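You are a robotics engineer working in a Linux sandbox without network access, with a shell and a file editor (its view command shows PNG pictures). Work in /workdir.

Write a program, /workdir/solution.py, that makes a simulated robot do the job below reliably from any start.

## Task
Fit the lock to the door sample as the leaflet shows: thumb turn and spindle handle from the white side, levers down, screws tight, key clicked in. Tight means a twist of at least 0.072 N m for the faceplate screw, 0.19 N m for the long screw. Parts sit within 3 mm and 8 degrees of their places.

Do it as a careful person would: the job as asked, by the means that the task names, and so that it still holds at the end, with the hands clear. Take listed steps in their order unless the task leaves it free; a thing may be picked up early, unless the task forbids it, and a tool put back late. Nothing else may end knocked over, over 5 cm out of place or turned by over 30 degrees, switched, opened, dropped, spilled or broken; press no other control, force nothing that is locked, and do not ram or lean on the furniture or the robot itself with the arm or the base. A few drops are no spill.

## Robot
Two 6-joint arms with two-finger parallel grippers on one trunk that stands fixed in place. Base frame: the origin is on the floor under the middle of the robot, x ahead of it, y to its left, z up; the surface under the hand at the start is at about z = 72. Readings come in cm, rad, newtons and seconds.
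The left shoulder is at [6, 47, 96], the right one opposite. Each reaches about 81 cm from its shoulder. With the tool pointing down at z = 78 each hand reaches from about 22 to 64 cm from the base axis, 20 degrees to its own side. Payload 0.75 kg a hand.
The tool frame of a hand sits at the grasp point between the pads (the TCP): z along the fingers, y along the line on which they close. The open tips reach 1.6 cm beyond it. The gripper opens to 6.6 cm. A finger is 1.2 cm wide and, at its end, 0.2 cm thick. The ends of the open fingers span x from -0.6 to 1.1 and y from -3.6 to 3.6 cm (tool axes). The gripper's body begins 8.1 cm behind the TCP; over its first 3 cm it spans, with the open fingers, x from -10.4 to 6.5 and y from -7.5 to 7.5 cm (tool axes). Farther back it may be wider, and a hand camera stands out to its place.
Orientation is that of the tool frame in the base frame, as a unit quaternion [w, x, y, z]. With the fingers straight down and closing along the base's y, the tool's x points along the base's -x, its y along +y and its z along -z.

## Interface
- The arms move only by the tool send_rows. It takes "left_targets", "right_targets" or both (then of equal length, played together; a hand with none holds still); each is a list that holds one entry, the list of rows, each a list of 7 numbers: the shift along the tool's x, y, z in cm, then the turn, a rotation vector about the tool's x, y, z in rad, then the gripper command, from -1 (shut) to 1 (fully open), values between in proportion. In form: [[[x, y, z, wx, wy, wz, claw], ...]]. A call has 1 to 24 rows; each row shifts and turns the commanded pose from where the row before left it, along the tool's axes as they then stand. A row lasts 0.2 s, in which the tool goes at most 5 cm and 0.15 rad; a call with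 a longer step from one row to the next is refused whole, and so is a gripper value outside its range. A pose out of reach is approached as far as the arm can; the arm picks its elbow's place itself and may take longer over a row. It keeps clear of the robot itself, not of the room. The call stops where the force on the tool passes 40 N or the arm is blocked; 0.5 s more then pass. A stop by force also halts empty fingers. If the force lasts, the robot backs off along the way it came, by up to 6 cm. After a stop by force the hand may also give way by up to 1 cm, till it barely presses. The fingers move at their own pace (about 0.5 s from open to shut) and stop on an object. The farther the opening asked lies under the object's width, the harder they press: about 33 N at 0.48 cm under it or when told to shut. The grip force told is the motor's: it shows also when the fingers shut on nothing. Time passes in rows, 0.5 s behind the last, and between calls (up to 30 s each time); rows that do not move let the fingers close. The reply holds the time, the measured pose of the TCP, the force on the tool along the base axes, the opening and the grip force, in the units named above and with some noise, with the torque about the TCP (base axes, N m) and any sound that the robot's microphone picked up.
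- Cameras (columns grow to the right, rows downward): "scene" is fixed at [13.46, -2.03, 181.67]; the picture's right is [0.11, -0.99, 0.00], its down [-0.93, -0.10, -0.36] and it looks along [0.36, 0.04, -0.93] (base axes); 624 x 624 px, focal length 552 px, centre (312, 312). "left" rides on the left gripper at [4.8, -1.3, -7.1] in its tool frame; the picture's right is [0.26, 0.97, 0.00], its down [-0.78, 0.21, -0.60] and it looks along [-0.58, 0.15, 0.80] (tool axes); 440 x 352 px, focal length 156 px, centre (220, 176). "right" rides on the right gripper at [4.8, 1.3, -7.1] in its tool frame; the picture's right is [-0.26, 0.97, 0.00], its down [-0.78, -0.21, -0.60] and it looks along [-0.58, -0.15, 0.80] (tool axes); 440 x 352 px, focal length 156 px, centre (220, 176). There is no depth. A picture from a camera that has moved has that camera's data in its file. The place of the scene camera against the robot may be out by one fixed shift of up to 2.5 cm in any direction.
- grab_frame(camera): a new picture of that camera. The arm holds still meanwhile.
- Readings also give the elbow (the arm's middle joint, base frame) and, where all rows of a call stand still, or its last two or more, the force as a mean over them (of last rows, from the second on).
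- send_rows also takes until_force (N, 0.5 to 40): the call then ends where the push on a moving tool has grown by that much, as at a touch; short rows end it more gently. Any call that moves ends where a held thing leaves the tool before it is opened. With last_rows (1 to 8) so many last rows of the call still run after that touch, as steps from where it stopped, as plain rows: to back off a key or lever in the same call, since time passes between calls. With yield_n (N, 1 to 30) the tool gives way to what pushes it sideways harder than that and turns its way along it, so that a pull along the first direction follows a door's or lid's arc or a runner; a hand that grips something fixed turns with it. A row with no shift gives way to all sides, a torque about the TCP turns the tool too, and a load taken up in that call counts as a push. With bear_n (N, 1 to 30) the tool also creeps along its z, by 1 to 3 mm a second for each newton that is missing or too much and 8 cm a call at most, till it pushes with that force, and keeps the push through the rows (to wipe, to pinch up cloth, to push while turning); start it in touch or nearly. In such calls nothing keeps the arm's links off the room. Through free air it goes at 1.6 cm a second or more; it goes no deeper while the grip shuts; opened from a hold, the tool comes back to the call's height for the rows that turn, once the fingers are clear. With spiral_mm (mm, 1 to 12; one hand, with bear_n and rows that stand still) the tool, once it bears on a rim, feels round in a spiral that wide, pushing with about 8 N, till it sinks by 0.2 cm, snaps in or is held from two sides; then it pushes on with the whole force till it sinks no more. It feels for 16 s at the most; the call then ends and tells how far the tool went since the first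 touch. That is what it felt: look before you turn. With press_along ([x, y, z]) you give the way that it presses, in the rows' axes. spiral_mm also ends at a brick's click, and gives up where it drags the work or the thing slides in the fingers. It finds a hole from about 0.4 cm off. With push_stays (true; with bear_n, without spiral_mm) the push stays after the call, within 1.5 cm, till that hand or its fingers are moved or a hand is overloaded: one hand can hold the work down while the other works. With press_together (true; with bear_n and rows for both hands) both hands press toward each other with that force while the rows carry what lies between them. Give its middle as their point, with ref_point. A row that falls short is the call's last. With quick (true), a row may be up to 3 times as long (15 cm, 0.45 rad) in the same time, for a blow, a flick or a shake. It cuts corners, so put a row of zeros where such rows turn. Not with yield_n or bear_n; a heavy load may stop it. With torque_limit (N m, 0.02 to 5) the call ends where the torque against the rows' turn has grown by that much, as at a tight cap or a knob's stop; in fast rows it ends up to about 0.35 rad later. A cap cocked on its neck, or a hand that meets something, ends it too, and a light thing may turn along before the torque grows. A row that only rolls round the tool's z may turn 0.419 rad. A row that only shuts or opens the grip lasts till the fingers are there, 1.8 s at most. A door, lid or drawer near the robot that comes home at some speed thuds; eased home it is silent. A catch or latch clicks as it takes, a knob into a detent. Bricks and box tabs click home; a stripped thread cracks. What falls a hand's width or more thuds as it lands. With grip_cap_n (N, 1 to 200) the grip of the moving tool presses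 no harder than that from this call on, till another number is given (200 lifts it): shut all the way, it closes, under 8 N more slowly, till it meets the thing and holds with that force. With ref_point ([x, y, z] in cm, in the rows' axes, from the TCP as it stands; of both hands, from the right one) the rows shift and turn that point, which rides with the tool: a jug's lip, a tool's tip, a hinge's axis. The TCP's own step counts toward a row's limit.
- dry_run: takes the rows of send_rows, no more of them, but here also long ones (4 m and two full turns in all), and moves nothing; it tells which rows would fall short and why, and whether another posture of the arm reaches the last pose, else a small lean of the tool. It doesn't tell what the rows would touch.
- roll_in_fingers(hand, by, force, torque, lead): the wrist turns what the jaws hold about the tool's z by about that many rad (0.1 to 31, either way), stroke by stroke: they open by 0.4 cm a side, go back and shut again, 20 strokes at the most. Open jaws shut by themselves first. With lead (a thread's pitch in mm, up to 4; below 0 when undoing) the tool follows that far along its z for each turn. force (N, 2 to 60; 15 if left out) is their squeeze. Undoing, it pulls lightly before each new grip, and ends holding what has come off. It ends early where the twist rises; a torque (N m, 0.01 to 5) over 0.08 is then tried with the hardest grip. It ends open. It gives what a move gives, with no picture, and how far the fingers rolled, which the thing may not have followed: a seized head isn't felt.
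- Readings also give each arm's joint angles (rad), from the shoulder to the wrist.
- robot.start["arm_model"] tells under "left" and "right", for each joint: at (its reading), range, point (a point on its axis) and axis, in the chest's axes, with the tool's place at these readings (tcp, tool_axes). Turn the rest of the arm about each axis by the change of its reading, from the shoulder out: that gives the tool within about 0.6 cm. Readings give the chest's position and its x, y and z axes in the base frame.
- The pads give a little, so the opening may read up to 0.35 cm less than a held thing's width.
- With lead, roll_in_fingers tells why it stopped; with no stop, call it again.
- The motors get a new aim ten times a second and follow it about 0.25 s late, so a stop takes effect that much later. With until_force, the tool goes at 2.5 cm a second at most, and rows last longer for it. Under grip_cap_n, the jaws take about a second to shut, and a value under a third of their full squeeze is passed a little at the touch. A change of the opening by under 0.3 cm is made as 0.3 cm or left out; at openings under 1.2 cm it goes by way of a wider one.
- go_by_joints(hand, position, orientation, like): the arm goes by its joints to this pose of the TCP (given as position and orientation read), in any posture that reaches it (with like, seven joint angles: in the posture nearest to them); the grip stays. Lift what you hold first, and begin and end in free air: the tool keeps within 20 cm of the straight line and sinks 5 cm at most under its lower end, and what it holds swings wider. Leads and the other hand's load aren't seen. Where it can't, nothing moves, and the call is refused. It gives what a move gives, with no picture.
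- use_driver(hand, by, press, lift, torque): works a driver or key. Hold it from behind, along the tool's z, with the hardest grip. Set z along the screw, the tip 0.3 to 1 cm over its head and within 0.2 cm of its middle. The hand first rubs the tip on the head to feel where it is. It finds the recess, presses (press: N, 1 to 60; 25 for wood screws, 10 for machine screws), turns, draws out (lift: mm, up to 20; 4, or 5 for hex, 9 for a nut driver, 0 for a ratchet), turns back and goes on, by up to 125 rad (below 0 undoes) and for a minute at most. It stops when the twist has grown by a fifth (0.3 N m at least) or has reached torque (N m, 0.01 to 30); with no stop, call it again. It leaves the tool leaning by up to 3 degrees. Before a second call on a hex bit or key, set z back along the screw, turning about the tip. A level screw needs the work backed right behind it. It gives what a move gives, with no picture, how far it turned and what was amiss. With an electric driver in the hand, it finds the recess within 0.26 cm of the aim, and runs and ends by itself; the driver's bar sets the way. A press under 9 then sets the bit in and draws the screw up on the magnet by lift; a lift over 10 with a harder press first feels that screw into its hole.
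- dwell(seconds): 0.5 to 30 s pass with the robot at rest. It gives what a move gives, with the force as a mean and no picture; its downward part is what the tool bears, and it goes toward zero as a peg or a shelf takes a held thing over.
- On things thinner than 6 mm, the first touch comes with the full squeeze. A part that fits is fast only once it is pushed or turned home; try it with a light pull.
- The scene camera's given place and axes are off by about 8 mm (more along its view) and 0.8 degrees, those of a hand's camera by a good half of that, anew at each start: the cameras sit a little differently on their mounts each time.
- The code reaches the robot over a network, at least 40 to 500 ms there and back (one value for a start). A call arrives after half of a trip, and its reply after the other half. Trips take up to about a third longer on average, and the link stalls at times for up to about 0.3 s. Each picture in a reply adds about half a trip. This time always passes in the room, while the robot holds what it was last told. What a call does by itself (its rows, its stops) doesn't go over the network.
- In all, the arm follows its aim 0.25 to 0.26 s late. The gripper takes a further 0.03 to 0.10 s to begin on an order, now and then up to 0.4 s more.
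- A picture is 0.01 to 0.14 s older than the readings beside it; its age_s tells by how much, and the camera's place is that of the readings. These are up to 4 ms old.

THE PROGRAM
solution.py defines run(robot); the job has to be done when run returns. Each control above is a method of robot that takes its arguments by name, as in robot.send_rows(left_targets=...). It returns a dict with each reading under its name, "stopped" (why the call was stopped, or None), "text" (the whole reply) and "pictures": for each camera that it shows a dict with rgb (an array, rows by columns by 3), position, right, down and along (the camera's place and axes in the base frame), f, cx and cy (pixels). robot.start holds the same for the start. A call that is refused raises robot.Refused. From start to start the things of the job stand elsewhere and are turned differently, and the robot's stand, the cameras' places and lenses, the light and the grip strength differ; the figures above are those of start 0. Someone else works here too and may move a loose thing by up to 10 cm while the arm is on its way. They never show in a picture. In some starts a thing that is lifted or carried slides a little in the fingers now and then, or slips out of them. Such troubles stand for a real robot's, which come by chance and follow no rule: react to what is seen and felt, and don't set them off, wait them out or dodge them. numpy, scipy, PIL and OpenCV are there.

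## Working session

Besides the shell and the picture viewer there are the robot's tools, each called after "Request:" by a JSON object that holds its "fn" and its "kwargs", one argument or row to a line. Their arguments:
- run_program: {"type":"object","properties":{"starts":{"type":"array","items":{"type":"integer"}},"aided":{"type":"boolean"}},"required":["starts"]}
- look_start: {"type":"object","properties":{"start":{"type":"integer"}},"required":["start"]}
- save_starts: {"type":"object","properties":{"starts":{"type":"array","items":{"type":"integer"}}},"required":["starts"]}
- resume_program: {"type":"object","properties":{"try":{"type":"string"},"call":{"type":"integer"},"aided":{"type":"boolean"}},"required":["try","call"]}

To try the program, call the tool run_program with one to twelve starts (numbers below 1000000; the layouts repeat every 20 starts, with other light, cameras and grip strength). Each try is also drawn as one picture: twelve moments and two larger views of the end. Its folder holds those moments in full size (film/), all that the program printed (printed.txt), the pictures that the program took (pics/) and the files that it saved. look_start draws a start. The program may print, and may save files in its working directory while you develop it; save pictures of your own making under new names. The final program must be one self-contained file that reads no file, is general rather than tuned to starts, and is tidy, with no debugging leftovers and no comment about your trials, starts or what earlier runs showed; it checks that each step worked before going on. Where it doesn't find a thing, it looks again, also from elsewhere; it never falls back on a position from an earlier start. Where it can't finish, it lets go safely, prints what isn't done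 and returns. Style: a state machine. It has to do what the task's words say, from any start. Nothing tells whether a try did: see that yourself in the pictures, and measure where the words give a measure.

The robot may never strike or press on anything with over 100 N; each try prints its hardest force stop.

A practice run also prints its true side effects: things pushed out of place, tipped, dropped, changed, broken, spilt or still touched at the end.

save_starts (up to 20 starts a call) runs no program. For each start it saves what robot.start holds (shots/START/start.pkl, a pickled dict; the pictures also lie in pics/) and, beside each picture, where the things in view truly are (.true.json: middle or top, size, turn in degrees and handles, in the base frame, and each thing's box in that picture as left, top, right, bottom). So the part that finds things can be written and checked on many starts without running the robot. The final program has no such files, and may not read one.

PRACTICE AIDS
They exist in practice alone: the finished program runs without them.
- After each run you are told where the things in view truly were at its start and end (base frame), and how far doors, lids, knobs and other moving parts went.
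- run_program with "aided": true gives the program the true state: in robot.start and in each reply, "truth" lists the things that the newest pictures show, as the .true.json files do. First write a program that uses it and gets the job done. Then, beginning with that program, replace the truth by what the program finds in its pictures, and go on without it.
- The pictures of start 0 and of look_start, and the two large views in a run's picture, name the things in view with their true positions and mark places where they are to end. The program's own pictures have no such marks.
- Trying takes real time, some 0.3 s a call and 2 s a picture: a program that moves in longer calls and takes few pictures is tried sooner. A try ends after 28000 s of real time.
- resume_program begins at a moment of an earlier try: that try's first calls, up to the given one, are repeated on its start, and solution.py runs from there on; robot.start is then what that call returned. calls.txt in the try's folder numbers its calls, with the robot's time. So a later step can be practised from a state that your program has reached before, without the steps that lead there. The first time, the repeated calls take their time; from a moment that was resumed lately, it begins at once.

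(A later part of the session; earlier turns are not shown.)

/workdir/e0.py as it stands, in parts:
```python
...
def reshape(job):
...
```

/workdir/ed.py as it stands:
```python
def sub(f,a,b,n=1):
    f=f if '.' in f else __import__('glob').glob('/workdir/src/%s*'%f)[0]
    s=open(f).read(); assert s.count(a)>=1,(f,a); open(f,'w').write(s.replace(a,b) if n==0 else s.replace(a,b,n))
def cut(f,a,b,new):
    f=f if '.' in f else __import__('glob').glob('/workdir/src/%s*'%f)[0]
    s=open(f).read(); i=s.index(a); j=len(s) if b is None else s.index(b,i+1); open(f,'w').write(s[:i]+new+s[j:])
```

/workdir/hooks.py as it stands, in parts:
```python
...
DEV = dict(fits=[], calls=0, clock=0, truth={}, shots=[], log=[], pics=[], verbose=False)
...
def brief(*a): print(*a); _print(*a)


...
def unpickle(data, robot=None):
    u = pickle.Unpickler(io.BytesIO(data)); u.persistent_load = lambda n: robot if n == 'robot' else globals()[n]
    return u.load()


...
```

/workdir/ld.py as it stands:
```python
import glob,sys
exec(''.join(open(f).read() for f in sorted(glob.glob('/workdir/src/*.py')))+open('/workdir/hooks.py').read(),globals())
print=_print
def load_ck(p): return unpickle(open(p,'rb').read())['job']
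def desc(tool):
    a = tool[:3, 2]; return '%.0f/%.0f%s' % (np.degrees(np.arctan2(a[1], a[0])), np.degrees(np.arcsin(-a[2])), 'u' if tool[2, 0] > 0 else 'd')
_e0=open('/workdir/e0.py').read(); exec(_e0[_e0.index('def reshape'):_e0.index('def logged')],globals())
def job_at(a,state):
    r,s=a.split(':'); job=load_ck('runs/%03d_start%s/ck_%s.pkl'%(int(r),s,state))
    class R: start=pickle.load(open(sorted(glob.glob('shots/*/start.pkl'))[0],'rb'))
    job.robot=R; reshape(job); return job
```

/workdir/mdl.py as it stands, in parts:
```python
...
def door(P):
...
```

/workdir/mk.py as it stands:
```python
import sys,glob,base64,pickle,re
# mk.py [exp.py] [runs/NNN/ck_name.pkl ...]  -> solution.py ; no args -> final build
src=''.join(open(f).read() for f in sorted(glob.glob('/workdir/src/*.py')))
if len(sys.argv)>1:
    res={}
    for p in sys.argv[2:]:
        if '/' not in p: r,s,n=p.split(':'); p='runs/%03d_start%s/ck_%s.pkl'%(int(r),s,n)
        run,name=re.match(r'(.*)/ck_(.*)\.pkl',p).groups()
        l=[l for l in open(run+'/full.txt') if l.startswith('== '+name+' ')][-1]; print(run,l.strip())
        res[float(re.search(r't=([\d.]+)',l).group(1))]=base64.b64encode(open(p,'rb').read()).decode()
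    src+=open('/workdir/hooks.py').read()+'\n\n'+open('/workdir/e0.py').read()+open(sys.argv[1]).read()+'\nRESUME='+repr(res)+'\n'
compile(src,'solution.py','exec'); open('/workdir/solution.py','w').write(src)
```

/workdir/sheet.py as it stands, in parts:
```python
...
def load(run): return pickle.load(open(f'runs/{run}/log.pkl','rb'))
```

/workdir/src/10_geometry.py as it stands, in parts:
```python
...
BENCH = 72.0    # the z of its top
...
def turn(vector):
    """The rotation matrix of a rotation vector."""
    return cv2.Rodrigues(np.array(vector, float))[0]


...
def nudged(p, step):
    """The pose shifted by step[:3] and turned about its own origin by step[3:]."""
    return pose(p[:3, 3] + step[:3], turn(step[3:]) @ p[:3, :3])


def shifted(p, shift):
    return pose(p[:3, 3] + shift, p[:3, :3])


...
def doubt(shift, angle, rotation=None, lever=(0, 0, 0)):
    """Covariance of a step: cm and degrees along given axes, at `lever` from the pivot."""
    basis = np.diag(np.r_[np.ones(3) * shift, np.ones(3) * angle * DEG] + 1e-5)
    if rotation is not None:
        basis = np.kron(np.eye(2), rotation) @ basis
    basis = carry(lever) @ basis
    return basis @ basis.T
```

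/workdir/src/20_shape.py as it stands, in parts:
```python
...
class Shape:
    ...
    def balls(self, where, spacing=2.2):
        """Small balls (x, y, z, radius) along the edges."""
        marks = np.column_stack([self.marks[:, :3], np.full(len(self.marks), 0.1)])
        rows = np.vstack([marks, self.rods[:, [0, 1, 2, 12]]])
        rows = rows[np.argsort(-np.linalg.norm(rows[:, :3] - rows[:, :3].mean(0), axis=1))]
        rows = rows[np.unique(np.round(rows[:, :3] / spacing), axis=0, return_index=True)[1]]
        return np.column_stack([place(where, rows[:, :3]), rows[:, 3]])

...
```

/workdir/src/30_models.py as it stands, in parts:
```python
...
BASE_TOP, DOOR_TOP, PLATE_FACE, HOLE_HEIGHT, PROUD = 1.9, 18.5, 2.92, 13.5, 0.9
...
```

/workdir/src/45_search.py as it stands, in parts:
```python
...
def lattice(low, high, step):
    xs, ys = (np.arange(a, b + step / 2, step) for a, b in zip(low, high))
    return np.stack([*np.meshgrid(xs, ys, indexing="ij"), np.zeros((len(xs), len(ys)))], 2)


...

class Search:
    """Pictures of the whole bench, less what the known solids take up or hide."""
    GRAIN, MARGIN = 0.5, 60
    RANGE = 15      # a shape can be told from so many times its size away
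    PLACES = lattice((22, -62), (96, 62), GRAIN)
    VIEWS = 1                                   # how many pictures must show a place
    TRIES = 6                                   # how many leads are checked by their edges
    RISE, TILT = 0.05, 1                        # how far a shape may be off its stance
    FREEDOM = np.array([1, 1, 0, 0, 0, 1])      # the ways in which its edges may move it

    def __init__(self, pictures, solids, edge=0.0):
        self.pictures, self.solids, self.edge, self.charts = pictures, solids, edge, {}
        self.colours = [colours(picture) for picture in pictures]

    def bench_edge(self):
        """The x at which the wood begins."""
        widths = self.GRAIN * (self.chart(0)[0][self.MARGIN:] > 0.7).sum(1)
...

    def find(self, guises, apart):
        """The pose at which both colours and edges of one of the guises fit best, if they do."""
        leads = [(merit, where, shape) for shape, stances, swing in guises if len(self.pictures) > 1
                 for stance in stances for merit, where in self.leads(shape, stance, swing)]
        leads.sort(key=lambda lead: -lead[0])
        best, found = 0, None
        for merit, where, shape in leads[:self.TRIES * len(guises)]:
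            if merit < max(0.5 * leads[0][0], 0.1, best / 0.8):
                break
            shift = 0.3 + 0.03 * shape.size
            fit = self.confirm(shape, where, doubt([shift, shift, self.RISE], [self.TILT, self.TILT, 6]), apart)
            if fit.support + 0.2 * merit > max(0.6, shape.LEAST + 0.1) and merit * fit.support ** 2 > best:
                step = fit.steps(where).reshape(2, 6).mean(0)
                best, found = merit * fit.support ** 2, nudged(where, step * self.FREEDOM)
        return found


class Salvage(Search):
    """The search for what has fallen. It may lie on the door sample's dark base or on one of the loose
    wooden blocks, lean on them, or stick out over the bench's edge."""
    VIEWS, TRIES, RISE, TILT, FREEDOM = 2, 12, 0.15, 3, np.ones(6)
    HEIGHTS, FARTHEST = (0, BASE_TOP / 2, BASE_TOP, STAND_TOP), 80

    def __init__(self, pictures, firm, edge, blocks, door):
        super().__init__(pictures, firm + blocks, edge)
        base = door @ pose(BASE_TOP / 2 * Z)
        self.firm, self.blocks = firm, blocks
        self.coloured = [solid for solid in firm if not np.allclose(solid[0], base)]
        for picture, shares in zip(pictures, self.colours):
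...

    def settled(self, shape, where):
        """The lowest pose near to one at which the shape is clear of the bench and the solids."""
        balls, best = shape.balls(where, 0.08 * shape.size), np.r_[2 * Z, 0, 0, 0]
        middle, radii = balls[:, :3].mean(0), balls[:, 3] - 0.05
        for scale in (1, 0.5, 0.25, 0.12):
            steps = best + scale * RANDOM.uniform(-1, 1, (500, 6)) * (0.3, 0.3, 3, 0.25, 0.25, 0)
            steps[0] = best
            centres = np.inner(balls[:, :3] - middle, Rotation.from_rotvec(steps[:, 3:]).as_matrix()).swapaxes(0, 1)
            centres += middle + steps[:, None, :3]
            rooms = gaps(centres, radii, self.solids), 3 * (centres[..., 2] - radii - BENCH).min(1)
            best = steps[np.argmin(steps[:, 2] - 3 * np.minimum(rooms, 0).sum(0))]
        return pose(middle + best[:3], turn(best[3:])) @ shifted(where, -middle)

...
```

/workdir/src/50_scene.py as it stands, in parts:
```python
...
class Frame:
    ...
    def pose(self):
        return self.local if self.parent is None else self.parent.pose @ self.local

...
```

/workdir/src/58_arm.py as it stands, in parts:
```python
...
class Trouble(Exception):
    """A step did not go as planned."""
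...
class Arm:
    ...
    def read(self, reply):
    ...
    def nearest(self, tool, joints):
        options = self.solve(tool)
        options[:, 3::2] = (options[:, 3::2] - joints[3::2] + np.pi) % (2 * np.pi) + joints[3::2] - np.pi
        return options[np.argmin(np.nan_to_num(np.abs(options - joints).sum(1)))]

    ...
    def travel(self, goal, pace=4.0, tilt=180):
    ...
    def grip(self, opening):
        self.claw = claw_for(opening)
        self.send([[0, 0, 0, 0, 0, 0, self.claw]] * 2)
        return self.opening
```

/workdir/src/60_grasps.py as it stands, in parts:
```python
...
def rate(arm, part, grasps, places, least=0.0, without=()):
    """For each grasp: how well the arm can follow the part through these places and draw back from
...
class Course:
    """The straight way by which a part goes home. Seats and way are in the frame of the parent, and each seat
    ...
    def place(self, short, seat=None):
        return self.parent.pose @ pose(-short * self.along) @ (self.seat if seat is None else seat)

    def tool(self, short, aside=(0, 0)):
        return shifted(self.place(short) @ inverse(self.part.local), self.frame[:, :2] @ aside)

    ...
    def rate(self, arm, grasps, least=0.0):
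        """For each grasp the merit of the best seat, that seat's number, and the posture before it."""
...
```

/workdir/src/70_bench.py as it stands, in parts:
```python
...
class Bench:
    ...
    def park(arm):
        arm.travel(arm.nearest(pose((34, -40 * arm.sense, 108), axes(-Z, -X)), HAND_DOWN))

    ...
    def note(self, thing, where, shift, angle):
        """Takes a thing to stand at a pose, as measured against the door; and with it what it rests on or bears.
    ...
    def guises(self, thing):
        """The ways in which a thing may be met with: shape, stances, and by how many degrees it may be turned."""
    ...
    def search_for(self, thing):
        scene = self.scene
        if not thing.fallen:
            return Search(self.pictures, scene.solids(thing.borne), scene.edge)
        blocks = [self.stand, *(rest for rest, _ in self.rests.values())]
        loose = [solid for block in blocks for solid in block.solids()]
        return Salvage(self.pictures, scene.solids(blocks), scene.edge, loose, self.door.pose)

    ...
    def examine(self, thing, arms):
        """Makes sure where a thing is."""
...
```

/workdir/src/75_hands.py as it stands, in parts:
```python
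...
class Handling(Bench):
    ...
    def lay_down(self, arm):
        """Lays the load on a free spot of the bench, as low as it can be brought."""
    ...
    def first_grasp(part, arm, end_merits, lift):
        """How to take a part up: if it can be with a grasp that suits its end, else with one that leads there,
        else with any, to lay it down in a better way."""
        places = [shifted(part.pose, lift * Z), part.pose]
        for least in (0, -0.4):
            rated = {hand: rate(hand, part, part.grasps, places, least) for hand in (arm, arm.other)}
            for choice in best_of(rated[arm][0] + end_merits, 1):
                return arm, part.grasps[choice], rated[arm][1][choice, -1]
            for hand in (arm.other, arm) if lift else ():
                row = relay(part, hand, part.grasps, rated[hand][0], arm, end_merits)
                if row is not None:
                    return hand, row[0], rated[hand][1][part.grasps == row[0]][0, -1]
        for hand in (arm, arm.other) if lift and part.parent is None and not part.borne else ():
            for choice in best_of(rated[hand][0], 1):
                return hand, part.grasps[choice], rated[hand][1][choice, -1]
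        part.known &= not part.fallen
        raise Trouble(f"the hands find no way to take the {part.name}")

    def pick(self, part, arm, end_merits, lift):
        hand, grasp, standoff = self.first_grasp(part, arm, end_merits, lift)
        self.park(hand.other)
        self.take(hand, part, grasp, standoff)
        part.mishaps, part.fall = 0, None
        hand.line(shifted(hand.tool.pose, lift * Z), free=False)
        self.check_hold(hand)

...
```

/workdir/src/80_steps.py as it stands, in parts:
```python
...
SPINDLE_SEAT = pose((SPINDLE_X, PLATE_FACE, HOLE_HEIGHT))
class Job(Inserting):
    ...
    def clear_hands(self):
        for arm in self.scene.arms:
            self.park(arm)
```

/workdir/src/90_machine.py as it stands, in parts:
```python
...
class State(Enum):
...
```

View /workdir/v/a.png

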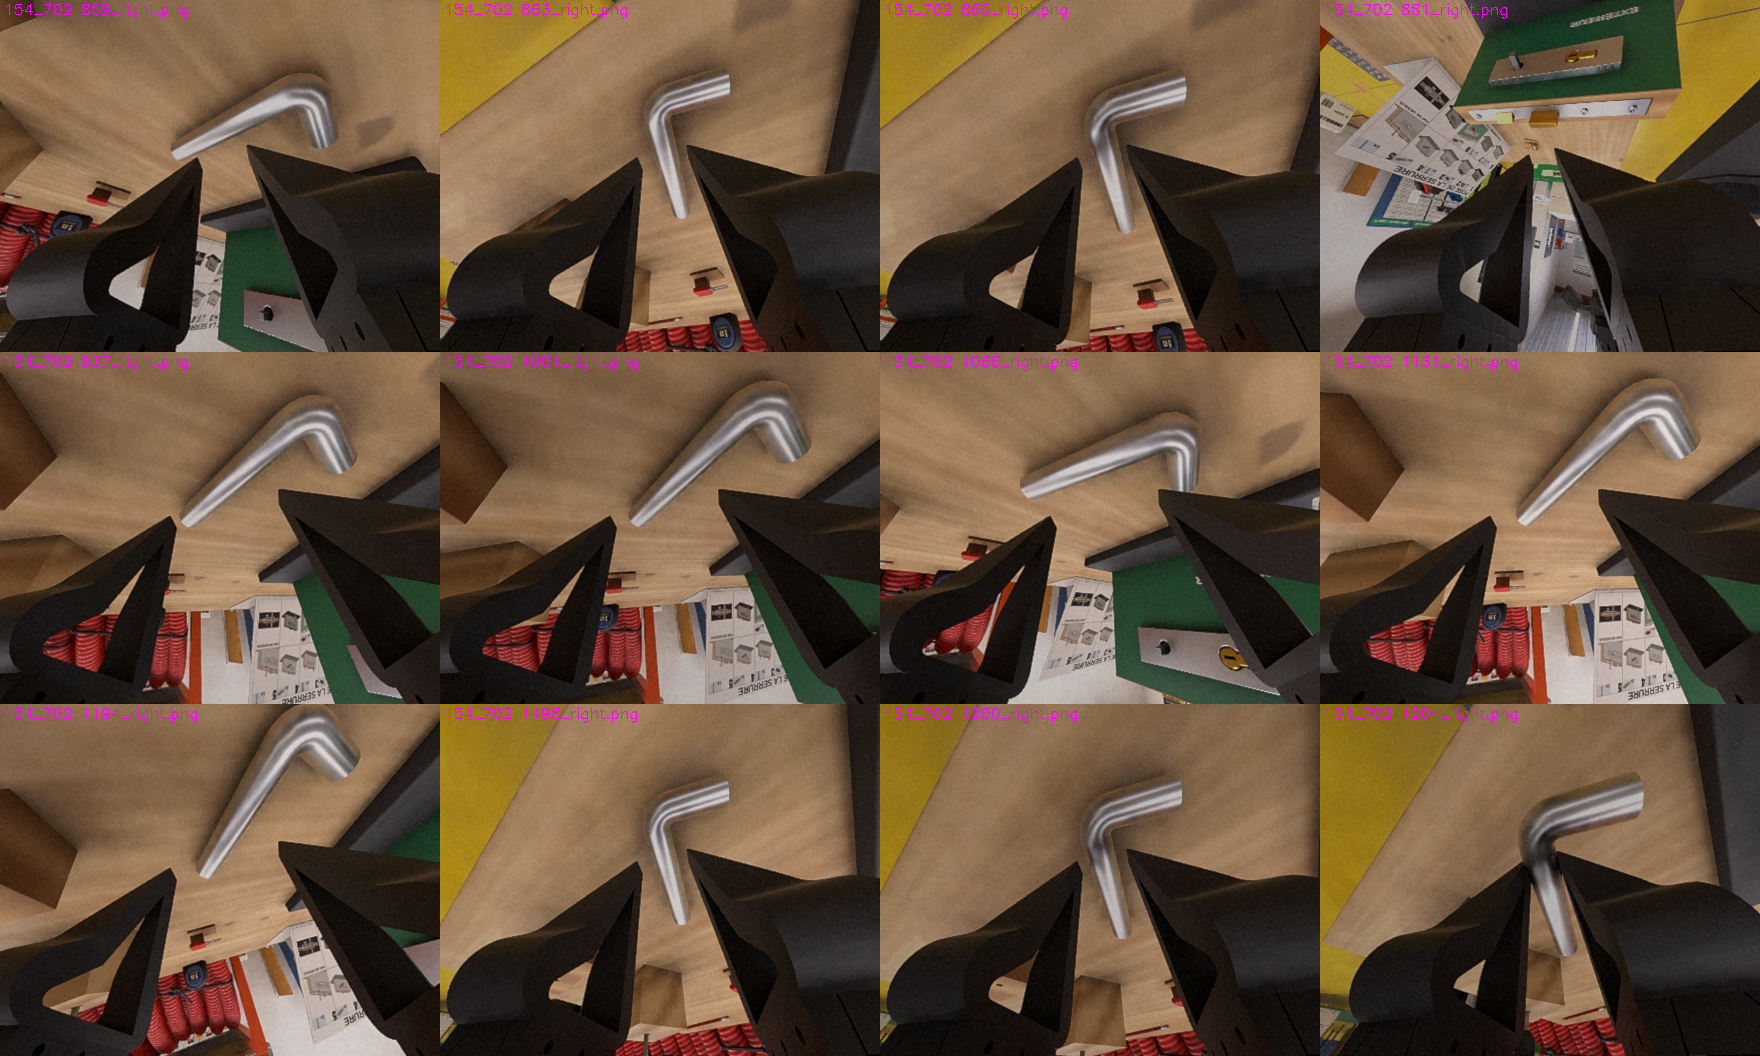

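```bash
cd /workdir && grep -h -A3 "^ found" runs/15[01]_start*/full.txt | cut -c1-150 | head -90; cat t_sv2.py; ls runs/15[01]_start*/sv_*.pkl; grep -n "def clearance" -A22 src/58_arm.py
```

```text
 found [ 42.4 -28.3  72.3]
 noted spindle handle [ 43.3 -23.9  72.7] 91
 took r spindle handle w1.82 -88/89d q[0.4 0.6 1.9 0.  0.6 1.6]
--
 found [34.7 23.6 72.5]
 noted spindle handle [34.3 28.  72.7] -33
 took l spindle handle w1.80 -153/89d q[ 0.7  0.6  1.9  0.   0.6 -1.5]
  fit66 c247 rl spindle handle 0.80/357 [-0.16 -0.01 -0.09 | 1.9 0.2 -3.5] chi 1.2 SHIFT(0.67)
--
 found [45.1 16.1 72.5]
 noted spindle handle [41.1 18.3 72.4] -85
 TROUBLE c248 the hands find no way to take the spindle handle < first_grasp pick fetch fit_level fit_spindle
Could not put the spindle handle in from the white side: the hands find no way to take the spindle handle
--
 found [ 48.2 -33.2  72.6]
 noted spindle handle [ 47.6 -37.7  72.7] -22
 TROUBLE c232 the hands find no way to take the spindle handle < first_grasp pick fetch fit_level fit_spindle
Could not put the spindle handle in from the white side: the hands find no way to take the spindle handle
--
 found [ 36.2 -31.2  73.3]
 noted spindle handle [ 38.  -27.1  73.2] 104
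  fit146 c442 r spindle handle 0.26/189 [0.25 0.77 0.02 | -4.3 -1.9 -4.0] chi 2.1 UNSEEN
 TROUBLE c442 the spindle handle is not where it was < examine fetch fit_level fit_spindle
--
 found [ 36.9 -32.9  73.5]
 noted spindle handle [ 38.7 -28.8  73.4] 64
  fit213 c620 r spindle handle 0.26/191 [0.45 0.09 -0.00 | -1.4 -0.2 0.3] chi 0.9 UNSEEN
 TROUBLE c620 the spindle handle is not where it was < examine fetch fit_level fit_spindle
--
 found [ 69.8 -36.3  88.5]
 noted driver [ 69.7 -37.   73.6] -11
 took r driver w4.16 -15/12u q[ 0.3  0.8  1.5  1.  -0.7  2.5]
 enter [ 0.03 -0.08 -0.32] [-0.04 -0.04  0.09] -1/12u
--
 found [45.7 10.9 73.7]
 noted spindle handle [48.4 14.4 72.9] -98
 took l spindle handle w1.80 -91/78d q[ 0.7  0.8  1.4  0.2  0.8 -0.9]
 took r spindle handle w1.60 46/8u q[ 0.7  0.3  2.  -0.1 -0.6 -2.6]
--
 found [ 45.5 -28.6  74.2]
 noted near screw [ 45.5 -28.6  74.2] 60
 took r near screw w0.81 -16/31d q[ 0.8  0.7  2.1  1.2 -0.9 -0.4]
 enter [-0.03  0.02 -0.21] [0.02 0.05 0.44] -14/29d
--
 found [58.3 38.  74.5]
 noted cylinder [58.3 38.  74.5] 34
 took l cylinder w3.15 -56/41u q[-0.2  0.8  1.8  1.4  0.7  0.7]
 enter [-0.15 -0.12 -0.22] [-0.11  0.09  0.62] -89/40u
--
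 found [ 44.1 -20.5  72.5]
 noted socket handle [ 38.6 -19.3  72.5] 76
 took r socket handle w1.81 -32/89d q[ 0.6  0.7  1.6 -0.   0.8  0.1]
 took l socket handle w1.81 -112/29u q[0.5 0.8 1.1 1.1 1.3 0.3]
--
 found [ 28.1 -40.4  79.1]
 noted long screw [ 28.1 -40.4  79.1] 162
  fit219 c550 r long screw 0.48/102 [-3.00 -3.23 -0.08 | -5.5 -0.0 -0.2] chi 4.2 SHIFT(0.13)
  fit220 c555 r long screw 0.71/100 [1.89 2.47 -0.26 | 0.1 0.2 0.1] chi 3.1 SHIFT(0.02)
--
 found [27.6  6.  72.6]
 noted socket handle [33.   4.3 72.6] -107
 took l socket handle w1.82 -149/89d q[1.1 0.7 1.6 0.1 0.8 0. ]
 took r socket handle w1.65 85/50d q[ 0.6  0.4  1.5  0.6  1.  -2.5]
--
 found [40.3 15.9 77.1]
 noted lock [40.5 16.7 80. ] -11
 took l lock w3.57 -100/15d q[ 0.3  0.8  1.9 -1.6 -1.3  0.6]
  fit178 c528 lr lock 0.74/360 [0.01 0.02 0.05 | -0.2 -0.4 0.0] chi 5.2
--
 found [56.7 24.4 74.4]
 noted cylinder [56.7 24.4 74.4] 15
 took l cylinder w3.15 -74/39u q[0.  0.9 1.6 1.3 0.9 0.9]
 enter [-0.25 -0.17 -0.26] [-0.07 -0.05  0.61] -90/39u
--
 found [35.6 19.7 72.8]
 noted spindle handle [38.4 23.2 72.8] -111
 took r spindle handle w1.79 64/56d q[ 1.2  1.1  0.9 -0.   0.5 -0.4]
  fit401 c1061 lr spindle handle 0.82/204 [-0.16 0.16 -0.33 | -0.5 1.8 1.4] chi 0.6 SHIFT(0.71)
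--
 found [ 29.3 -42.2  75.6]
 noted far screw [ 29.3 -42.2  75.6] 150
  fit75 c236 r far screw 0.26/57 [6.10 0.46 0.24 | 0.0 1.0 0.0] chi 5.7 SHIFT(0.04) UNSEEN
 TROUBLE c236 the far screw is not where it was < examine fetch set_screw
--
 found [53.2 23.2 77.6]
 noted lock [53.2 23.2 80.6] -26
 took l lock w3.56 -115/75u q[0.3 0.8 1.2 0.4 1.2 1.3]
 enter [-0.   -0.04 -0.03] [ 0.05 -0.13  0.89] -90/74u
--
 found [36.7 22.1 72.3]
from ld import *
import time
from sheet import sheet
ims=[]
class R: start=pickle.load(open(sorted(glob.glob('shots/*/start.pkl'))[0],'rb'))
for a in sys.argv[2:]:
    d=unpickle(open(glob.glob('runs/15*_start%s/sv_%s*.pkl'%tuple((a+':').split(':')[:2]))[0],'rb').read()); job=d['job']; thing=[f for f in job.scene.frames if getattr(f,'name','')==d['name']][0]
    t=time.time(); P=job.pictures; job.robot=R; reshape(job); S=job.search_for(thing); c=S.confirm; t1=time.time()-t
    def cf(shape,where,*a):
        f=c(shape,where,*a)
        if 'v' in sys.argv[1]: print('   lead',where[:3,3],where[2,:3],'%.2f/%.0f'%(f.support,f.extent),'merit %.2f'%L[where.tobytes()])
        return f
    L={}; l=S.leads
    def ld(*a):
        for m,w in l(*a): L[w.tobytes()]=m; yield m,w
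    S.confirm=cf; S.leads=ld
    w=S.find(job.guises(thing),doubt(.25,.7)); print(a,'%.1fs %.1fs'%(t1,time.time()-t),None if w is None else (w[:3,3],w[2,:3],thing.name),np.sort(list(L.values()))[::-1][:6])
    if w is None: w=np.frombuffer(max(L,key=L.get)).reshape(4,4); a+=' NOT'
    for p in sorted(P,key=lambda v:-Sighting(v,thing.shape,w,S.solids).weights.sum())[:2]: ims.append(draw(p,thing.shape,w,S.solids,a))
sheet(ims,4,out='v/%s.png'%sys.argv[1][0])
runs/150_start600/sv_220.pkl
runs/150_start601/sv_227.pkl
runs/150_start602/sv_245.pkl
runs/150_start604/sv_262.pkl
runs/150_start605/sv_230.pkl
runs/150_start606/sv_220.pkl
runs/150_start606/sv_270.pkl
runs/150_start606/sv_440.pkl
runs/150_start607/sv_232.pkl
runs/151_start608/sv_326.pkl
runs/151_start608/sv_381.pkl
runs/151_start608/sv_444.pkl
runs/151_start608/sv_493.pkl
runs/151_start608/sv_795.pkl
runs/151_start609/sv_199.pkl
runs/151_start609/sv_470.pkl
runs/151_start609/sv_778.pkl
runs/151_start610/sv_447.pkl
runs/151_start610/sv_464.pkl
runs/151_start610/sv_492.pkl
runs/151_start610/sv_506.pkl
runs/151_start610/sv_532.pkl
runs/151_start610/sv_547.pkl
runs/151_start611/sv_665.pkl
runs/151_start612/sv_1035.pkl
runs/151_start612/sv_175.pkl
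runs/151_start612/sv_225.pkl
runs/151_start612/sv_286.pkl
runs/151_start612/sv_336.pkl
runs/151_start612/sv_398.pkl
runs/151_start612/sv_450.pkl
runs/151_start612/sv_510.pkl
runs/151_start612/sv_805.pkl
runs/151_start613/sv_233.pkl
runs/151_start613/sv_266.pkl
runs/151_start613/sv_281.pkl
runs/151_start613/sv_303.pkl
runs/151_start613/sv_316.pkl
runs/151_start613/sv_339.pkl
runs/151_start613/sv_352.pkl
runs/151_start614/sv_188.pkl
runs/151_start614/sv_747.pkl
183:    def clearance(self, joints, without=(), opening=None, laden=True, alone=False, coming=()):
184-        """The least gap that the arm leaves in each posture to the bench, the things and the other arm,
185-        also in the postures that this is coming to."""
186-        centres, radii = self.balls(joints, opening, laden)
187-        gap = np.minimum(gaps(centres, radii, self.scene.solids([self.load, *without]) + self.FIXTURES),
188-                         (centres[..., 2] - radii).min(-1) - self.scene.floor)
189-        if alone:
190-            return gap
191-        for posture in (self.other.joints, *coming):
192-            others, their_radii = self.other.balls(posture, laden=False)
193-            apart = (cdist(centres.reshape(-1, 3), others) - their_radii).min(1).reshape(centres.shape[:-1])
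194-            gap = np.minimum(gap, (apart - radii).min(-1) - 0.5)
195-        return gap
196-
197-    def route(self, goal, tilt=180, margin=2.5):
198-        """Postures that lead to a goal through free air, with the load tilted by no more than asked."""
199-        start = self.joints
200-        ends = np.array([start, goal])
201-        allowed = np.minimum(self.clearance(ends) - 0.3, margin)
202-        if leeway(goal) < -0.1 or allowed[1] < -1:
203-            raise Trouble(f"something is in the {self.name} arm's way")
204-        up = chain(self.sense, start)[0][2, :3]
205-
```

```bash
cd /workdir && cat > t_low.py <<'E'
from ld import *
class R: start=pickle.load(open(sorted(glob.glob('shots/*/start.pkl'))[0],'rb'))
for f in sorted(glob.glob('runs/15[01]_start*/sv_*.pkl')):
    try: d=unpickle(open(f,'rb').read())
    except Exception as e: continue
    if 'screw' in d['name']: continue
    job=d['job']; thing=[t for t in job.scene.frames if getattr(t,'name','')==d['name']][0]
    job.robot=R; reshape(job)
    w=job.search_for(thing).find(job.guises(thing),doubt(.25,.7))
    if w is None: print(f,d['name'],None); continue
    b=thing.shape.balls(w); low=(b[:,2]-b[:,3]).min()-BENCH
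    out=[]
    for dz in (0,-.3,-.6,-.9):
        job.note(thing,shifted(w,dz*Z),.5,3)
        out.append([int(sum(np.isfinite(rate(h,thing,thing.grasps,[shifted(thing.pose,6*Z),thing.pose],l)[0]).sum() for h in job.scene.arms)) for l in (0,-.4)])
    print(f[5:],d['name'],w[:3,3],w[2,:3],'low %.2f'%low,out,flush=True)
E
time timeout 400 python3 t_low.py
```

```text
150_start600/sv_220.pkl spindle handle [ 43.26 -23.95  72.79] [-1.   -0.03  0.01] low -0.42 [[0, 15], [0, 0], [0, 0], [0, 0]]
150_start601/sv_227.pkl spindle handle [34.53 27.99 72.95] [1.   0.02 0.01] low 0.03 [[27, 112], [0, 27], [0, 16], [0, 0]]
150_start602/sv_245.pkl spindle handle [45.97 15.41 73.55] [0.99 0.15 0.07] low 0.07 [[38, 103], [21, 66], [9, 36], [1, 14]]
runs/150_start604/sv_262.pkl spindle handle None
150_start605/sv_230.pkl spindle handle [ 48.25 -37.69  72.9 ] [-1.   -0.02  0.05] low -0.62 [[0, 0], [0, 0], [0, 0], [0, 0]]
150_start606/sv_220.pkl spindle handle [ 38.93 -28.74  73.23] [-0.99 -0.04 -0.13] low 0.17 [[16, 59], [2, 34], [1, 10], [0, 5]]
150_start606/sv_270.pkl spindle handle [ 35.11 -31.98  72.88] [-1.   -0.02  0.02] low -0.38 [[0, 27], [0, 9], [0, 0], [0, 0]]
150_start606/sv_440.pkl spindle handle [ 38.13 -27.86  73.05] [-1.   -0.05 -0.06] low -0.07 [[2, 35], [0, 11], [0, 4], [0, 0]]
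runs/150_start607/sv_232.pkl spindle handle None
151_start608/sv_326.pkl driver [ 70.44 -37.44  72.65] [-0.02 -0.04  1.  ] low 0.55 [[305, 305], [302, 303], [300, 301], [296, 299]]
151_start608/sv_381.pkl driver [ 70.47 -37.46  72.65] [-0.02 -0.04  1.  ] low 0.55 [[312, 312], [309, 310], [307, 308], [303, 305]]
151_start608/sv_444.pkl driver [ 70.65 -37.49  72.65] [-0.   -0.04  1.  ] low 0.56 [[310, 310], [308, 308], [306, 308], [302, 305]]
151_start608/sv_493.pkl driver [ 70.44 -37.33  72.68] [-0.01 -0.03  1.  ] low 0.58 [[309, 310], [308, 309], [307, 307], [304, 307]]
151_start608/sv_795.pkl spindle handle [48.35 14.42 72.93] [-0.98  0.04 -0.18] low 0.10 [[112, 154], [79, 139], [47, 113], [29, 76]]
151_start609/sv_470.pkl cylinder [58.29 37.91 74.51] [ 0.02 -0.    1.  ] low 1.28 [[212, 242], [191, 236], [118, 195], [95, 161]]
151_start609/sv_778.pkl socket handle [ 38.6  -19.29  72.5 ] [-1.   -0.03 -0.04] low -0.57 [[0, 10], [0, 0], [0, 0], [0, 0]]
151_start611/sv_665.pkl socket handle [33.02  4.46 72.66] [ 1.   -0.03 -0.01] low -0.42 [[0, 15], [0, 0], [0, 0], [0, 0]]
151_start612/sv_1035.pkl spindle handle [38.41 23.17 72.77] [-1.    0.   -0.01] low -0.16 [[0, 7], [0, 2], [0, 0], [0, 0]]
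151_start612/sv_175.pkl lock [41.02 16.72 80.38] [0.   0.01 1.  ] low 0.86 [[100, 101], [97, 101], [96, 99], [96, 97]]
151_start612/sv_225.pkl lock [41.   16.67 80.4 ] [0. 0. 1.] low 0.88 [[100, 101], [99, 101], [96, 100], [96, 97]]
151_start612/sv_286.pkl lock [40.97 16.7  80.4 ] [ 0. -0.  1.] low 0.90 [[101, 101], [100, 101], [96, 100], [96, 98]]
151_start612/sv_336.pkl lock [41.02 16.7  80.36] [ 0. -0.  1.] low 0.84 [[101, 101], [99, 101], [96, 100], [96, 96]]
151_start612/sv_398.pkl lock [41.03 16.74 80.42] [0. 0. 1.] low 0.92 [[101, 101], [99, 101], [96, 100], [96, 97]]
151_start612/sv_450.pkl lock [41.01 16.75 80.39] [0. 0. 1.] low 0.87 [[101, 101], [99, 101], [96, 100], [96, 96]]
151_start612/sv_510.pkl lock [40.99 16.77 80.39] [0. 0. 1.] low 0.86 [[101, 101], [99, 101], [96, 100], [96, 96]]
151_start612/sv_805.pkl cylinder [56.72 24.36 74.44] [ 0.02 -0.    1.  ] low 1.21 [[186, 206], [167, 202], [107, 175], [85, 143]]
151_start614/sv_188.pkl lock [53.24 23.23 80.36] [0.   0.01 1.  ] low 0.83 [[66, 69], [66, 68], [66, 68], [64, 67]]
151_start614/sv_747.pkl socket handle [37.49 27.61 72.68] [ 1.   -0.01  0.07] low -0.97 [[0, 7], [0, 0], [0, 0], [0, 0]]
real	4m28.872s
user	6m34.879s
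sys	0m3.838s
```

```bash
cd /workdir && cat ed.py && cat e0.py | cut -c1-200 && grep -n "def run" -A40 hooks.py | cut -c1-200 | head -70
```

```text
def sub(f,a,b,n=1):
    f=f if '.' in f else __import__('glob').glob('/workdir/src/%s*'%f)[0]
    s=open(f).read(); assert s.count(a)>=1,(f,a); open(f,'w').write(s.replace(a,b) if n==0 else s.replace(a,b,n))
def cut(f,a,b,new):
    f=f if '.' in f else __import__('glob').glob('/workdir/src/%s*'%f)[0]
    s=open(f).read(); i=s.index(a); j=len(s) if b is None else s.index(b,i+1); open(f,'w').write(s[:i]+new+s[j:])
DEV['last'] = []
def T(*words):
    return [(t['centre'], t.get('yaw'), t.get('tilt')) for t in DEV['last'] if any(w in t['name'] for w in words)]

def zoom(arm, point, name, r=40):
    p = arm.look(); u, v = p.project(np.asarray(point))[0].astype(int); u, v = np.clip(u, r, 440 - r), np.clip(v, r, 352 - r)
    im = cv2.resize(p.rgb[v - r:v + r, u - r:u + r].astype(np.uint8), (400, 400), interpolation=cv2.INTER_CUBIC)
    cv2.imwrite('%s.png' % name, im[:, :, ::-1])

def reshape(job):
    class R: start = {**job.robot.start, 'pictures': {a.name: a.lens for a in job.scene.arms}}
    keep = dict(DEV); sight, Scene.sight = Scene.sight, lambda *a: None; new = Job(R); Scene.sight = sight
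    for a, b in zip(job.scene.frames, new.scene.frames):
        if isinstance(a, Thing):
            for k in ('shape', 'grasps', 'weight', 'centre', 'stances'):
                if hasattr(b, k): setattr(a, k, getattr(b, k))
            a.__dict__.setdefault('fall', a.pose if a.__dict__.get('fallen') else None)
    job.scene.__dict__.setdefault('edge', (job.door_place if job.door_place is not None else job.door.pose[:3, 3])[0] - 27)
    for k, v in new.__dict__.items(): job.__dict__.setdefault(k, v)
    job.scene.__dict__.setdefault('snapped', False)
    job.door.shape = door_shape(job.lock.parent is job.door)

def logged(cls, name, after):
    f = getattr(cls, name)
    def g(self, *a, **k):
        r = f(self, *a, **k)
        try: t = after(self, r, *a)
        except Exception as e: t = ' HOOK %s %r' % (name, e)
        if t: print(t)
        return r
    setattr(cls, name, g)

def desc(tool):
    a = tool[:3, 2]; return '%.0f/%.0f%s' % (np.degrees(np.arctan2(a[1], a[0])), np.degrees(np.arcsin(-a[2])), 'u' if tool[2, 0] > 0 else 'd')

logged(Arm, 'haul', lambda s, r, *a, **k: ' haul left %.2f' % r)
logged(Handling, 'take', lambda s, r, arm, part, grasp, q: ' took %s %s w%.2f %s q%s' % (arm.name[0], part.name, arm.opening, desc(arm.tool.pose), arm.joints.round(1)))
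_follow2 = Arm.follow
def _f2(self, targets, pace=4.0, **k):
    before = DEV['course'].miss() if pace < .1 else None; r = _follow2(self, targets, pace, **k)
    if pace < .1: c = DEV['course']; print(' enter', before + [0, 0, c.entry], c.miss() + [0, 0, c.entry], desc(self.tool.pose))
    return r
Arm.follow = _f2
logged(Course, '__init__', lambda s, r, *a, **k: DEV.update(course=s))
logged(Job, 'stir', lambda s, r, c, *a: ' stirred %s -> %s' % (a[0], c.miss()))
logged(Bench, 'see', lambda s, r, arms, *t: t[-1] is s.lock and s.lock.parent is s.door and len(t) == 2 and ' lock at %s' % fmt(difference(s.lock.local, pose(DOOR_TOP * Z))))
def quiet(arm, *words):
    arm.look(); return T(*words)
_lean2 = Arm.lean
def _l2(self, goal, way, force=np.zeros(3)):
    r = _lean2(self, goal, way, force)
    if DEV.get('each'): DEV['each'](self)
    if DEV.get('course') and self.load is DEV['course'].part:
        m = DEV['course'].miss(); DEV.setdefault('trail', []).append('%.2f@%.0f(%.0f,%.0f)' % (-m[2], np.linalg.norm(force), 10 * m[0], 10 * m[1]))
    return r
Arm.lean = _l2
def trailed(name):
    f = getattr(Job, name)
    def g(self, course, *a, **k):
        DEV['trail'] = []
        try: return f(self, course, *a, **k)
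        finally: print(' ' + name, ' '.join(DEV['trail']))
    setattr(Job, name, g)
trailed('slide'); trailed('press'); trailed('draw_bit')
def _tr(self, *a):
    Exception.__init__(self, *a); print(' TROUBLE c%d' % DEV['calls'], *a, '<', ' '.join(f.name for f in traceback.extract_stack()[-2::-1] if len(f.name) > 3 and f.name[0] not in '_<')[:70])
Trouble.__init__ = _tr
logged(Job, 'oversee', lambda s, r, *a: not r and ' BLIND')
logged(Job, 'note', lambda s, r, t, w, *a: ' noted %s %s %.0f' % (t.name, w[:3, 3].round(1), np.degrees(heading(w))))
logged(Job, 'shift_door', lambda s, r, v: ' shifted %s -> %s' % (v[:2], s.door.pose[:2, 3]))
logged(Job, 'squeeze', lambda s, r, c: ' squeezed %s' % c.miss())
logged(Job, 'regain', lambda s, r, a: ' regain %s' % r)
logged(Job, 'fit_level', lambda s, r, a, c, *x, **k: ' final %s' % c.miss())
logged(Job, 'send_home', lambda s, r, c, *a: ' seat %s %s' % (c.miss(), [t[0] for t in T(c.part.name.split()[0], 'door s')]))
114:def run(robot):
115-    global Job
116-    robot = Counted(robot)
117-    for t in robot.start.get('truth') or []: DEV['truth'][t['name']] = t
118-    try:
119-        if RESUME:
120-            saved = unpickle(base64.b64decode(RESUME[min(RESUME, key=lambda t: abs(t - robot.start['clock']))]), robot); job = saved['job']; DEV['calls'] = saved['calls']; DEV['truth'] = saved['tr
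121-            RANDOM.bit_generator.state = saved['random']
122-        else:
123-            job = Job(robot)
124-        def once(robot):
125-            global Job
126-            Job = _Job; return job
127-        DEV['job'] = job; develop(job); Job = once; _run(robot); checkpoint(job, 'END')
128-    except SystemExit: pass
129-    except Exception:
130-        Job = _Job
131-        if 'job' in locals(): checkpoint(job, 'fail')
132-        print(traceback.format_exc()); brief('CRASH', ' > '.join(f.name for f in traceback.extract_tb(__import__('sys').exc_info()[2]) if len(f.name) > 3)[-200:], traceback.format_exc().split('\n'
133-    finally:
134-        pickle.dump(DEV['pics'], open('fits.pkl', 'wb')); pickle.dump(DEV['log'], open('log.pkl', 'wb'))
135-        print('cpu %.0f rss %d' % (time.process_time(), __import__('resource').getrusage(0).ru_maxrss // 1000))
136-
137-
138-_follow = Arm.follow
139-def _logged_follow(self, targets, *a, **k):
140-    before = self.joints; r = _follow(self, targets, *a, **k)
141-    if DEV['verbose']:
142-        f = lambda v: ' '.join('%5.1f' % x for x in v * 1e3)
143-        print('   c%d want %s | got %s | lag %s' % (DEV['calls'], f(self.target - before), f(self.joints - before), f(self.aim - self.joints)))
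144-    return r
145-Arm.follow = _logged_follow
146-
147-_haul = Arm.haul
148-def _h(self, goal, *a, **k):
149-    if self.load is None or self.load.name != 'door sample': return _haul(self, goal, *a, **k)
150-    L = []; DEV['each'] = lambda arm: L.append('%s~%.0f/F%.0f' % (np.round(difference(goal, arm.tool.pose)[:3], 1).tolist(), np.linalg.norm(arm.command[:3, 3] - arm.measured[:3, 3]), np.linalg.nor
151-    try: return _haul(self, goal, *a, **k)
152-    finally: DEV['each'] = None; print(' hauling', ' '.join(L).replace(', ', ','))
153-Arm.haul = _h
154-
```

```bash
cd /workdir && cat > t_st.py <<'E'
from ld import *
d=unpickle(open('runs/151_start609/sv_778.pkl','rb').read()); job=d['job']
class R: start=pickle.load(open(sorted(glob.glob('shots/*/start.pkl'))[0],'rb'))
job.robot=R; reshape(job)
for t in job.scene.frames:
    if hasattr(t,'stances'):
        print(t.name,[round(float((lambda b:(b[:,2]-b[:,3]).min())(t.shape.balls(s))),2) for s in t.stances])
E
python3 t_st.py; cat ld.py; grep -n "def balls" -A22 src/20_shape.py; sed -n 60,113p hooks.py | cut -c1-220
```

```text
door sample []
lock [-0.11, -0.11]
cylinder [-0.15, -0.06]
key [0.07, 0.71]
driver [0.0, -0.11, -1.0, -0.11]
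near screw [-0.03, -0.1, -0.1, 3.45]
far screw [-0.03, -0.1, -0.1, 3.45]
long screw [-0.2, -0.1, -0.1, 0.35]
spindle handle [-0.0, -0.0]
socket handle [-0.0, -0.0]
import glob,sys
exec(''.join(open(f).read() for f in sorted(glob.glob('/workdir/src/*.py')))+open('/workdir/hooks.py').read(),globals())
print=_print
def load_ck(p): return unpickle(open(p,'rb').read())['job']
def desc(tool):
    a = tool[:3, 2]; return '%.0f/%.0f%s' % (np.degrees(np.arctan2(a[1], a[0])), np.degrees(np.arcsin(-a[2])), 'u' if tool[2, 0] > 0 else 'd')
_e0=open('/workdir/e0.py').read(); exec(_e0[_e0.index('def reshape'):_e0.index('def logged')],globals())
def job_at(a,state):
    r,s=a.split(':'); job=load_ck('runs/%03d_start%s/ck_%s.pkl'%(int(r),s,state))
    class R: start=pickle.load(open(sorted(glob.glob('shots/*/start.pkl'))[0],'rb'))
    job.robot=R; reshape(job); return job
120:    def balls(self, where, spacing=2.2):
121-        """Small balls (x, y, z, radius) along the edges."""
122-        marks = np.column_stack([self.marks[:, :3], np.full(len(self.marks), 0.1)])
123-        rows = np.vstack([marks, self.rods[:, [0, 1, 2, 12]]])
124-        rows = rows[np.argsort(-np.linalg.norm(rows[:, :3] - rows[:, :3].mean(0), axis=1))]
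125-        rows = rows[np.unique(np.round(rows[:, :3] / spacing), axis=0, return_index=True)[1]]
126-        return np.column_stack([place(where, rows[:, :3]), rows[:, 3]])
127-
128-    def edges_from(self, eye):
129-        """Rows of point, tangent, outward, cue, weight, length; and which of them face the eye."""
130-        m, r = self.marks, self.rods
131-        view = unit(eye - m[:, :3])
132-        one, two = (view * m[:, 6:9]).sum(1), (view * m[:, 9:12]).sum(1)
133-        level = (m[:, 6:9] == m[:, 9:12]).all(1)
134-        crease = ~level & (np.minimum(one, two) > 0.05)
135-        rows = [np.column_stack([m[:, :6], m[:, 12:15], np.where(crease, ANY, m[:, 15]),
136-                                 m[:, 16] * np.where(crease, 0.4, 1.0), m[:, 17]])]
137-        facing = [np.maximum(one, two) > np.where(level, 0.2, 0.03)]
138-        across = eye - r[:, :3]
139-        across -= r[:, 3:6] * (across * r[:, 3:6]).sum(1, keepdims=True)
140-        lean = np.minimum(r[:, 12:13] / (np.linalg.norm(across, axis=1, keepdims=True) + 1e-9), 1.0)
141-        for side in (-1, 1):
142-            outward = lean * unit(across) + side * np.sqrt(1 - lean ** 2) * np.cross(r[:, 3:6], unit(across))
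    im = cv2.resize(picture.rgb.astype(np.uint8)[box[1]:box[3], box[0]:box[2]], None, fx=s, fy=s, interpolation=cv2.INTER_CUBIC)
    if len(px) >= 3:
        o, c = S.measure(2)
        for (u, v), oo, cc in zip(px, o, c):
            cv2.circle(im, (int(((u - box[0] + .5) * s - .5) * 8), int(((v - box[1] + .5) * s - .5) * 8)), 6, (0, 255, 0) if abs(oo) < .8 and cc > .4 else (255, 0, 255), -1, cv2.LINE_AA, 3)
    cv2.putText(im, label, (3, 14), 0, .45, (0, 0, 0), 3); cv2.putText(im, label, (3, 14), 0, .45, (255, 255, 0), 1)
    return im


_fit, _sight = Scene.fit, Scene.sight
def _kept_fit(self, views, thing, *a):
    r = _fit(self, views, thing, *a); DEV['fits'].append(r); return r
def _logged_sight(self, views, thing):
    DEV['fits'] = []; guess = thing.pose; solids = [self.solids(without=[thing]) + arm.other.solids() for arm in views]; tools = [arm.tool.pose for arm in views]
    seen = _sight(self, views, thing); F = DEV['fits']
    wide = len(F) > 1 and F[1][0].support > F[0][0].support + .07; fit, _, spread = F[int(wide)]
    step = fit.steps(guess); n = len(DEV['shots']); chi = np.sqrt(step @ np.linalg.solve(spread, step))
    if DEV.get('fitlog', False) or wide or not seen or chi > 5:
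        print('  fit%d c%d %s %s %.2f/%.0f %s chi %.1f%s%s' % (n, DEV['calls'], ''.join(arm.name[0] for arm in views), thing.name, fit.support, fit.extent, fmt(step[:6]), chi, ' SHIFT(%.2f)' % F[0][0].support if wide els
    os.makedirs('fits', exist_ok=True)
    for i, (arm, picture) in enumerate(views.items()):
        cv2.imwrite('fits/%03d.jpg' % (n + i), draw(picture, thing.shape, fit.poses[i], solids[i], '%d %s %s %.2f' % (n + i, arm.name[0], thing.name, fit.support))[:, :, ::-1], [1, 90]); DEV['shots'].append(n + i)
        DEV['pics'].append(dict(n=n + i, group=n, f=picture.f, rgb=cv2.imencode('.png', picture.rgb.astype(np.uint8))[1] if DEV.get('keep', True) else None, free=np.packbits(picture.free), camera=picture.camera.copy(), n
    return seen
Scene.fit, Scene.sight = _kept_fit, _logged_sight


def snap(arm, name):
    cv2.imwrite('%s.png' % name, arm.look().rgb.astype(np.uint8)[:, :, ::-1])


def true_pose(name):
    T = DEV['truth']; t = T[name]; c = np.array(t['centre'], float); R = turn(Z * (t['yaw'] + 90) * DEG)
    if name == 'lock cylinder':
        R = turn(Z * (T['cylinder rest']['yaw'] + 90) * DEG); return pose(c + R @ [.5, -1.45, 0], R)
    if name == 'door key': return pose(c + R @ [0, .15, 0], R)
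    if name == 'spindle handle': return pose(c, turn(Z * t['yaw'] * DEG) @ turn(-Y * np.pi / 2)) @ pose((0, 1, 4.95))
    if name == 'socket handle': return pose(c, turn(Z * (t['yaw'] + 180) * DEG) @ turn(Y * np.pi / 2)) @ pose((0, -2.8, 4.95))
    c[2] = {'mortise lock': 80.3, 'electric cross screwdriver': 72.6, 'screw stand': 76.5}.get(name, 72)
    return pose(c, R)


_run, _steps, _Job = run, steps, Job
def steps(job):
    def wrap(state, f):
        def g():
            if state.name == DEV.get('stop'): raise SystemExit
            if getattr(job, 'at', None) != state.name: job.at = state.name; checkpoint(job, state.name)
            f()
        return g
    S = list(_steps(job).items()); first = [s.name for s, _ in S].index(DEV.get('first', 'FIND_DOOR'))
    return {s: wrap(s, f) for s, f in S[first:]}
```

```bash
cd /workdir && python3 - <<'E'
from ed import *
sub('45','''class Search:
''','''def sunk(shape, where):
    """How deep a shape would clearly reach into the bench at a pose."""
    balls = shape.balls(where)
    return max(BENCH - 0.1 - (balls[:, 2] - balls[:, 3]).min(), 0)


class Search:
''')
cut('45','''    VIEWS = 1    ''','''
    def __init__(self, pictures, solids, edge''','''    VIEWS = 1               # how many pictures must show a place
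    TRIES = 6               # how many leads are checked by their edges
    RISE, TILT = 0.05, 1    # how far a shape may be off its stance
''')
sub('45','''    RANGE = 15      # a shape can be told from so many times its size away
    PLACES = lattice((22, -62), (96, 62), GRAIN)
''','''    PLACES = lattice((22, -62), (96, 62), GRAIN)
    RANGE = 15              # a shape can be told from so many times its size away
''')
sub('45','''    def find(self, guises, apart):
''','''    def moved(self, shape, where, step):
        """The edges may move a shape only along the bench."""
        return nudged(where, step * (1, 1, 0, 0, 0, 1))

    def find(self, guises, apart):
''')
sub('45','nudged(where, step * self.FREEDOM)','self.moved(shape, where, step)')
sub('45','VIEWS, TRIES, RISE, TILT, FREEDOM = 2, 12, 0.15, 3, np.ones(6)','VIEWS, TRIES, RISE, TILT = 2, 12, 0.15, 3')
sub('45','''    def settled(self, shape, where):
''','''    def moved(self, shape, where, step):
        """The edges may also raise and tilt a shape, unless that puts it into the bench."""
        return super().moved(shape, where, step) if sunk(shape, nudged(where, step)) else nudged(where, step)

    def settled(self, shape, where):
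''')
sub('75','''        places = [shifted(part.pose, lift * Z), part.pose]
        for least''','''        places = [shifted(part.pose, (height + sunk(part.shape, part.pose)) * Z) for height in (lift, 0)]
        for least''')
E
cat > e13.py <<'E'
ATTEMPTS = 5
PLANS = [('socket', 'spindle', 'HIGH socket'), ('spindle', 'HIGH spindle', 'socket'), ('HIGH socket', 'socket', 'spindle')]
def develop(job):
    r = np.random.default_rng(int(abs(job.left.lens['rgb']).sum()) % 100000)
    number = re.findall(r'start(\d+)', os.getcwd())
    plan = PLANS[(int(number[-1]) if number else r.integers(99)) % len(PLANS)]; brief('drops', plan)
    def low(t): b = t.shape.balls(t.pose); return '%.2f' % ((b[:, 2] - b[:, 3]).min() - BENCH)
    note = Job.note
    def n(self, thing, where, *a):
        note(self, thing, where, *a)
        if thing.fallen: brief(' found', place(where, thing.centre).round(1), low(thing))
    Job.note = n
    fg = Job.first_grasp
    def f(part, *a):
        if part.fallen: brief(' low', low(part), part.pose[2, :3].round(2))
        return fg(part, *a)
    Job.first_grasp = staticmethod(f)
    def step(name, last=False):
        state = dict(dropped=False)
        def g():
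            part = getattr(job, name.split()[-1]); arm = job.left if part is job.spindle else job.right
            seat = SPINDLE_SEAT if part is job.spindle else SPINDLE_SEAT @ pose(-2 * PLATE_FACE * Y, turn(np.pi * Z))
            job.course = course = Course(part, job.door, [seat], -Y if part is job.spindle else Y, (0, 0, 0), 2)
            if part.bearer is None:
                job.examine(part, job.free_arms); job.pick(part, arm, np.zeros(len(part.grasps)), 6)
            hand = part.bearer
            if not state['dropped']:
                state['dropped'] = True
                if 'HIGH' in name:
                    p = place(part.pose, part.centre); goal = np.array([r.uniform(43, 50), job.door.pose[1, 3] - hand.sense * r.uniform(8, 13), 94])
                    with suppress(Trouble): hand.travel(hand.nearest(shifted(hand.tool.pose, goal - p), hand.joints), pace=3)
                hand.grip(hand.opening + 2.5); hand.grip(0); brief('c%d dropped' % DEV['calls'], name, place(part.pose, part.centre).round(1))
                raise Trouble('injected')
            brief(' regained'); job.lay_down(hand); job.park(hand); job.examine(part, job.free_arms); job.clear_hands()
        return g
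    global steps
    steps = lambda job: {State.FIND_DOOR: job.find_door, State.FIND_THINGS: job.find_things, **{s: step(name) for s, name in zip((State.LOCK, State.SET_NEAR, State.SET_FAR), plan[:2])}}
E
python3 mk.py e13.py
```

```text
(no output)
```

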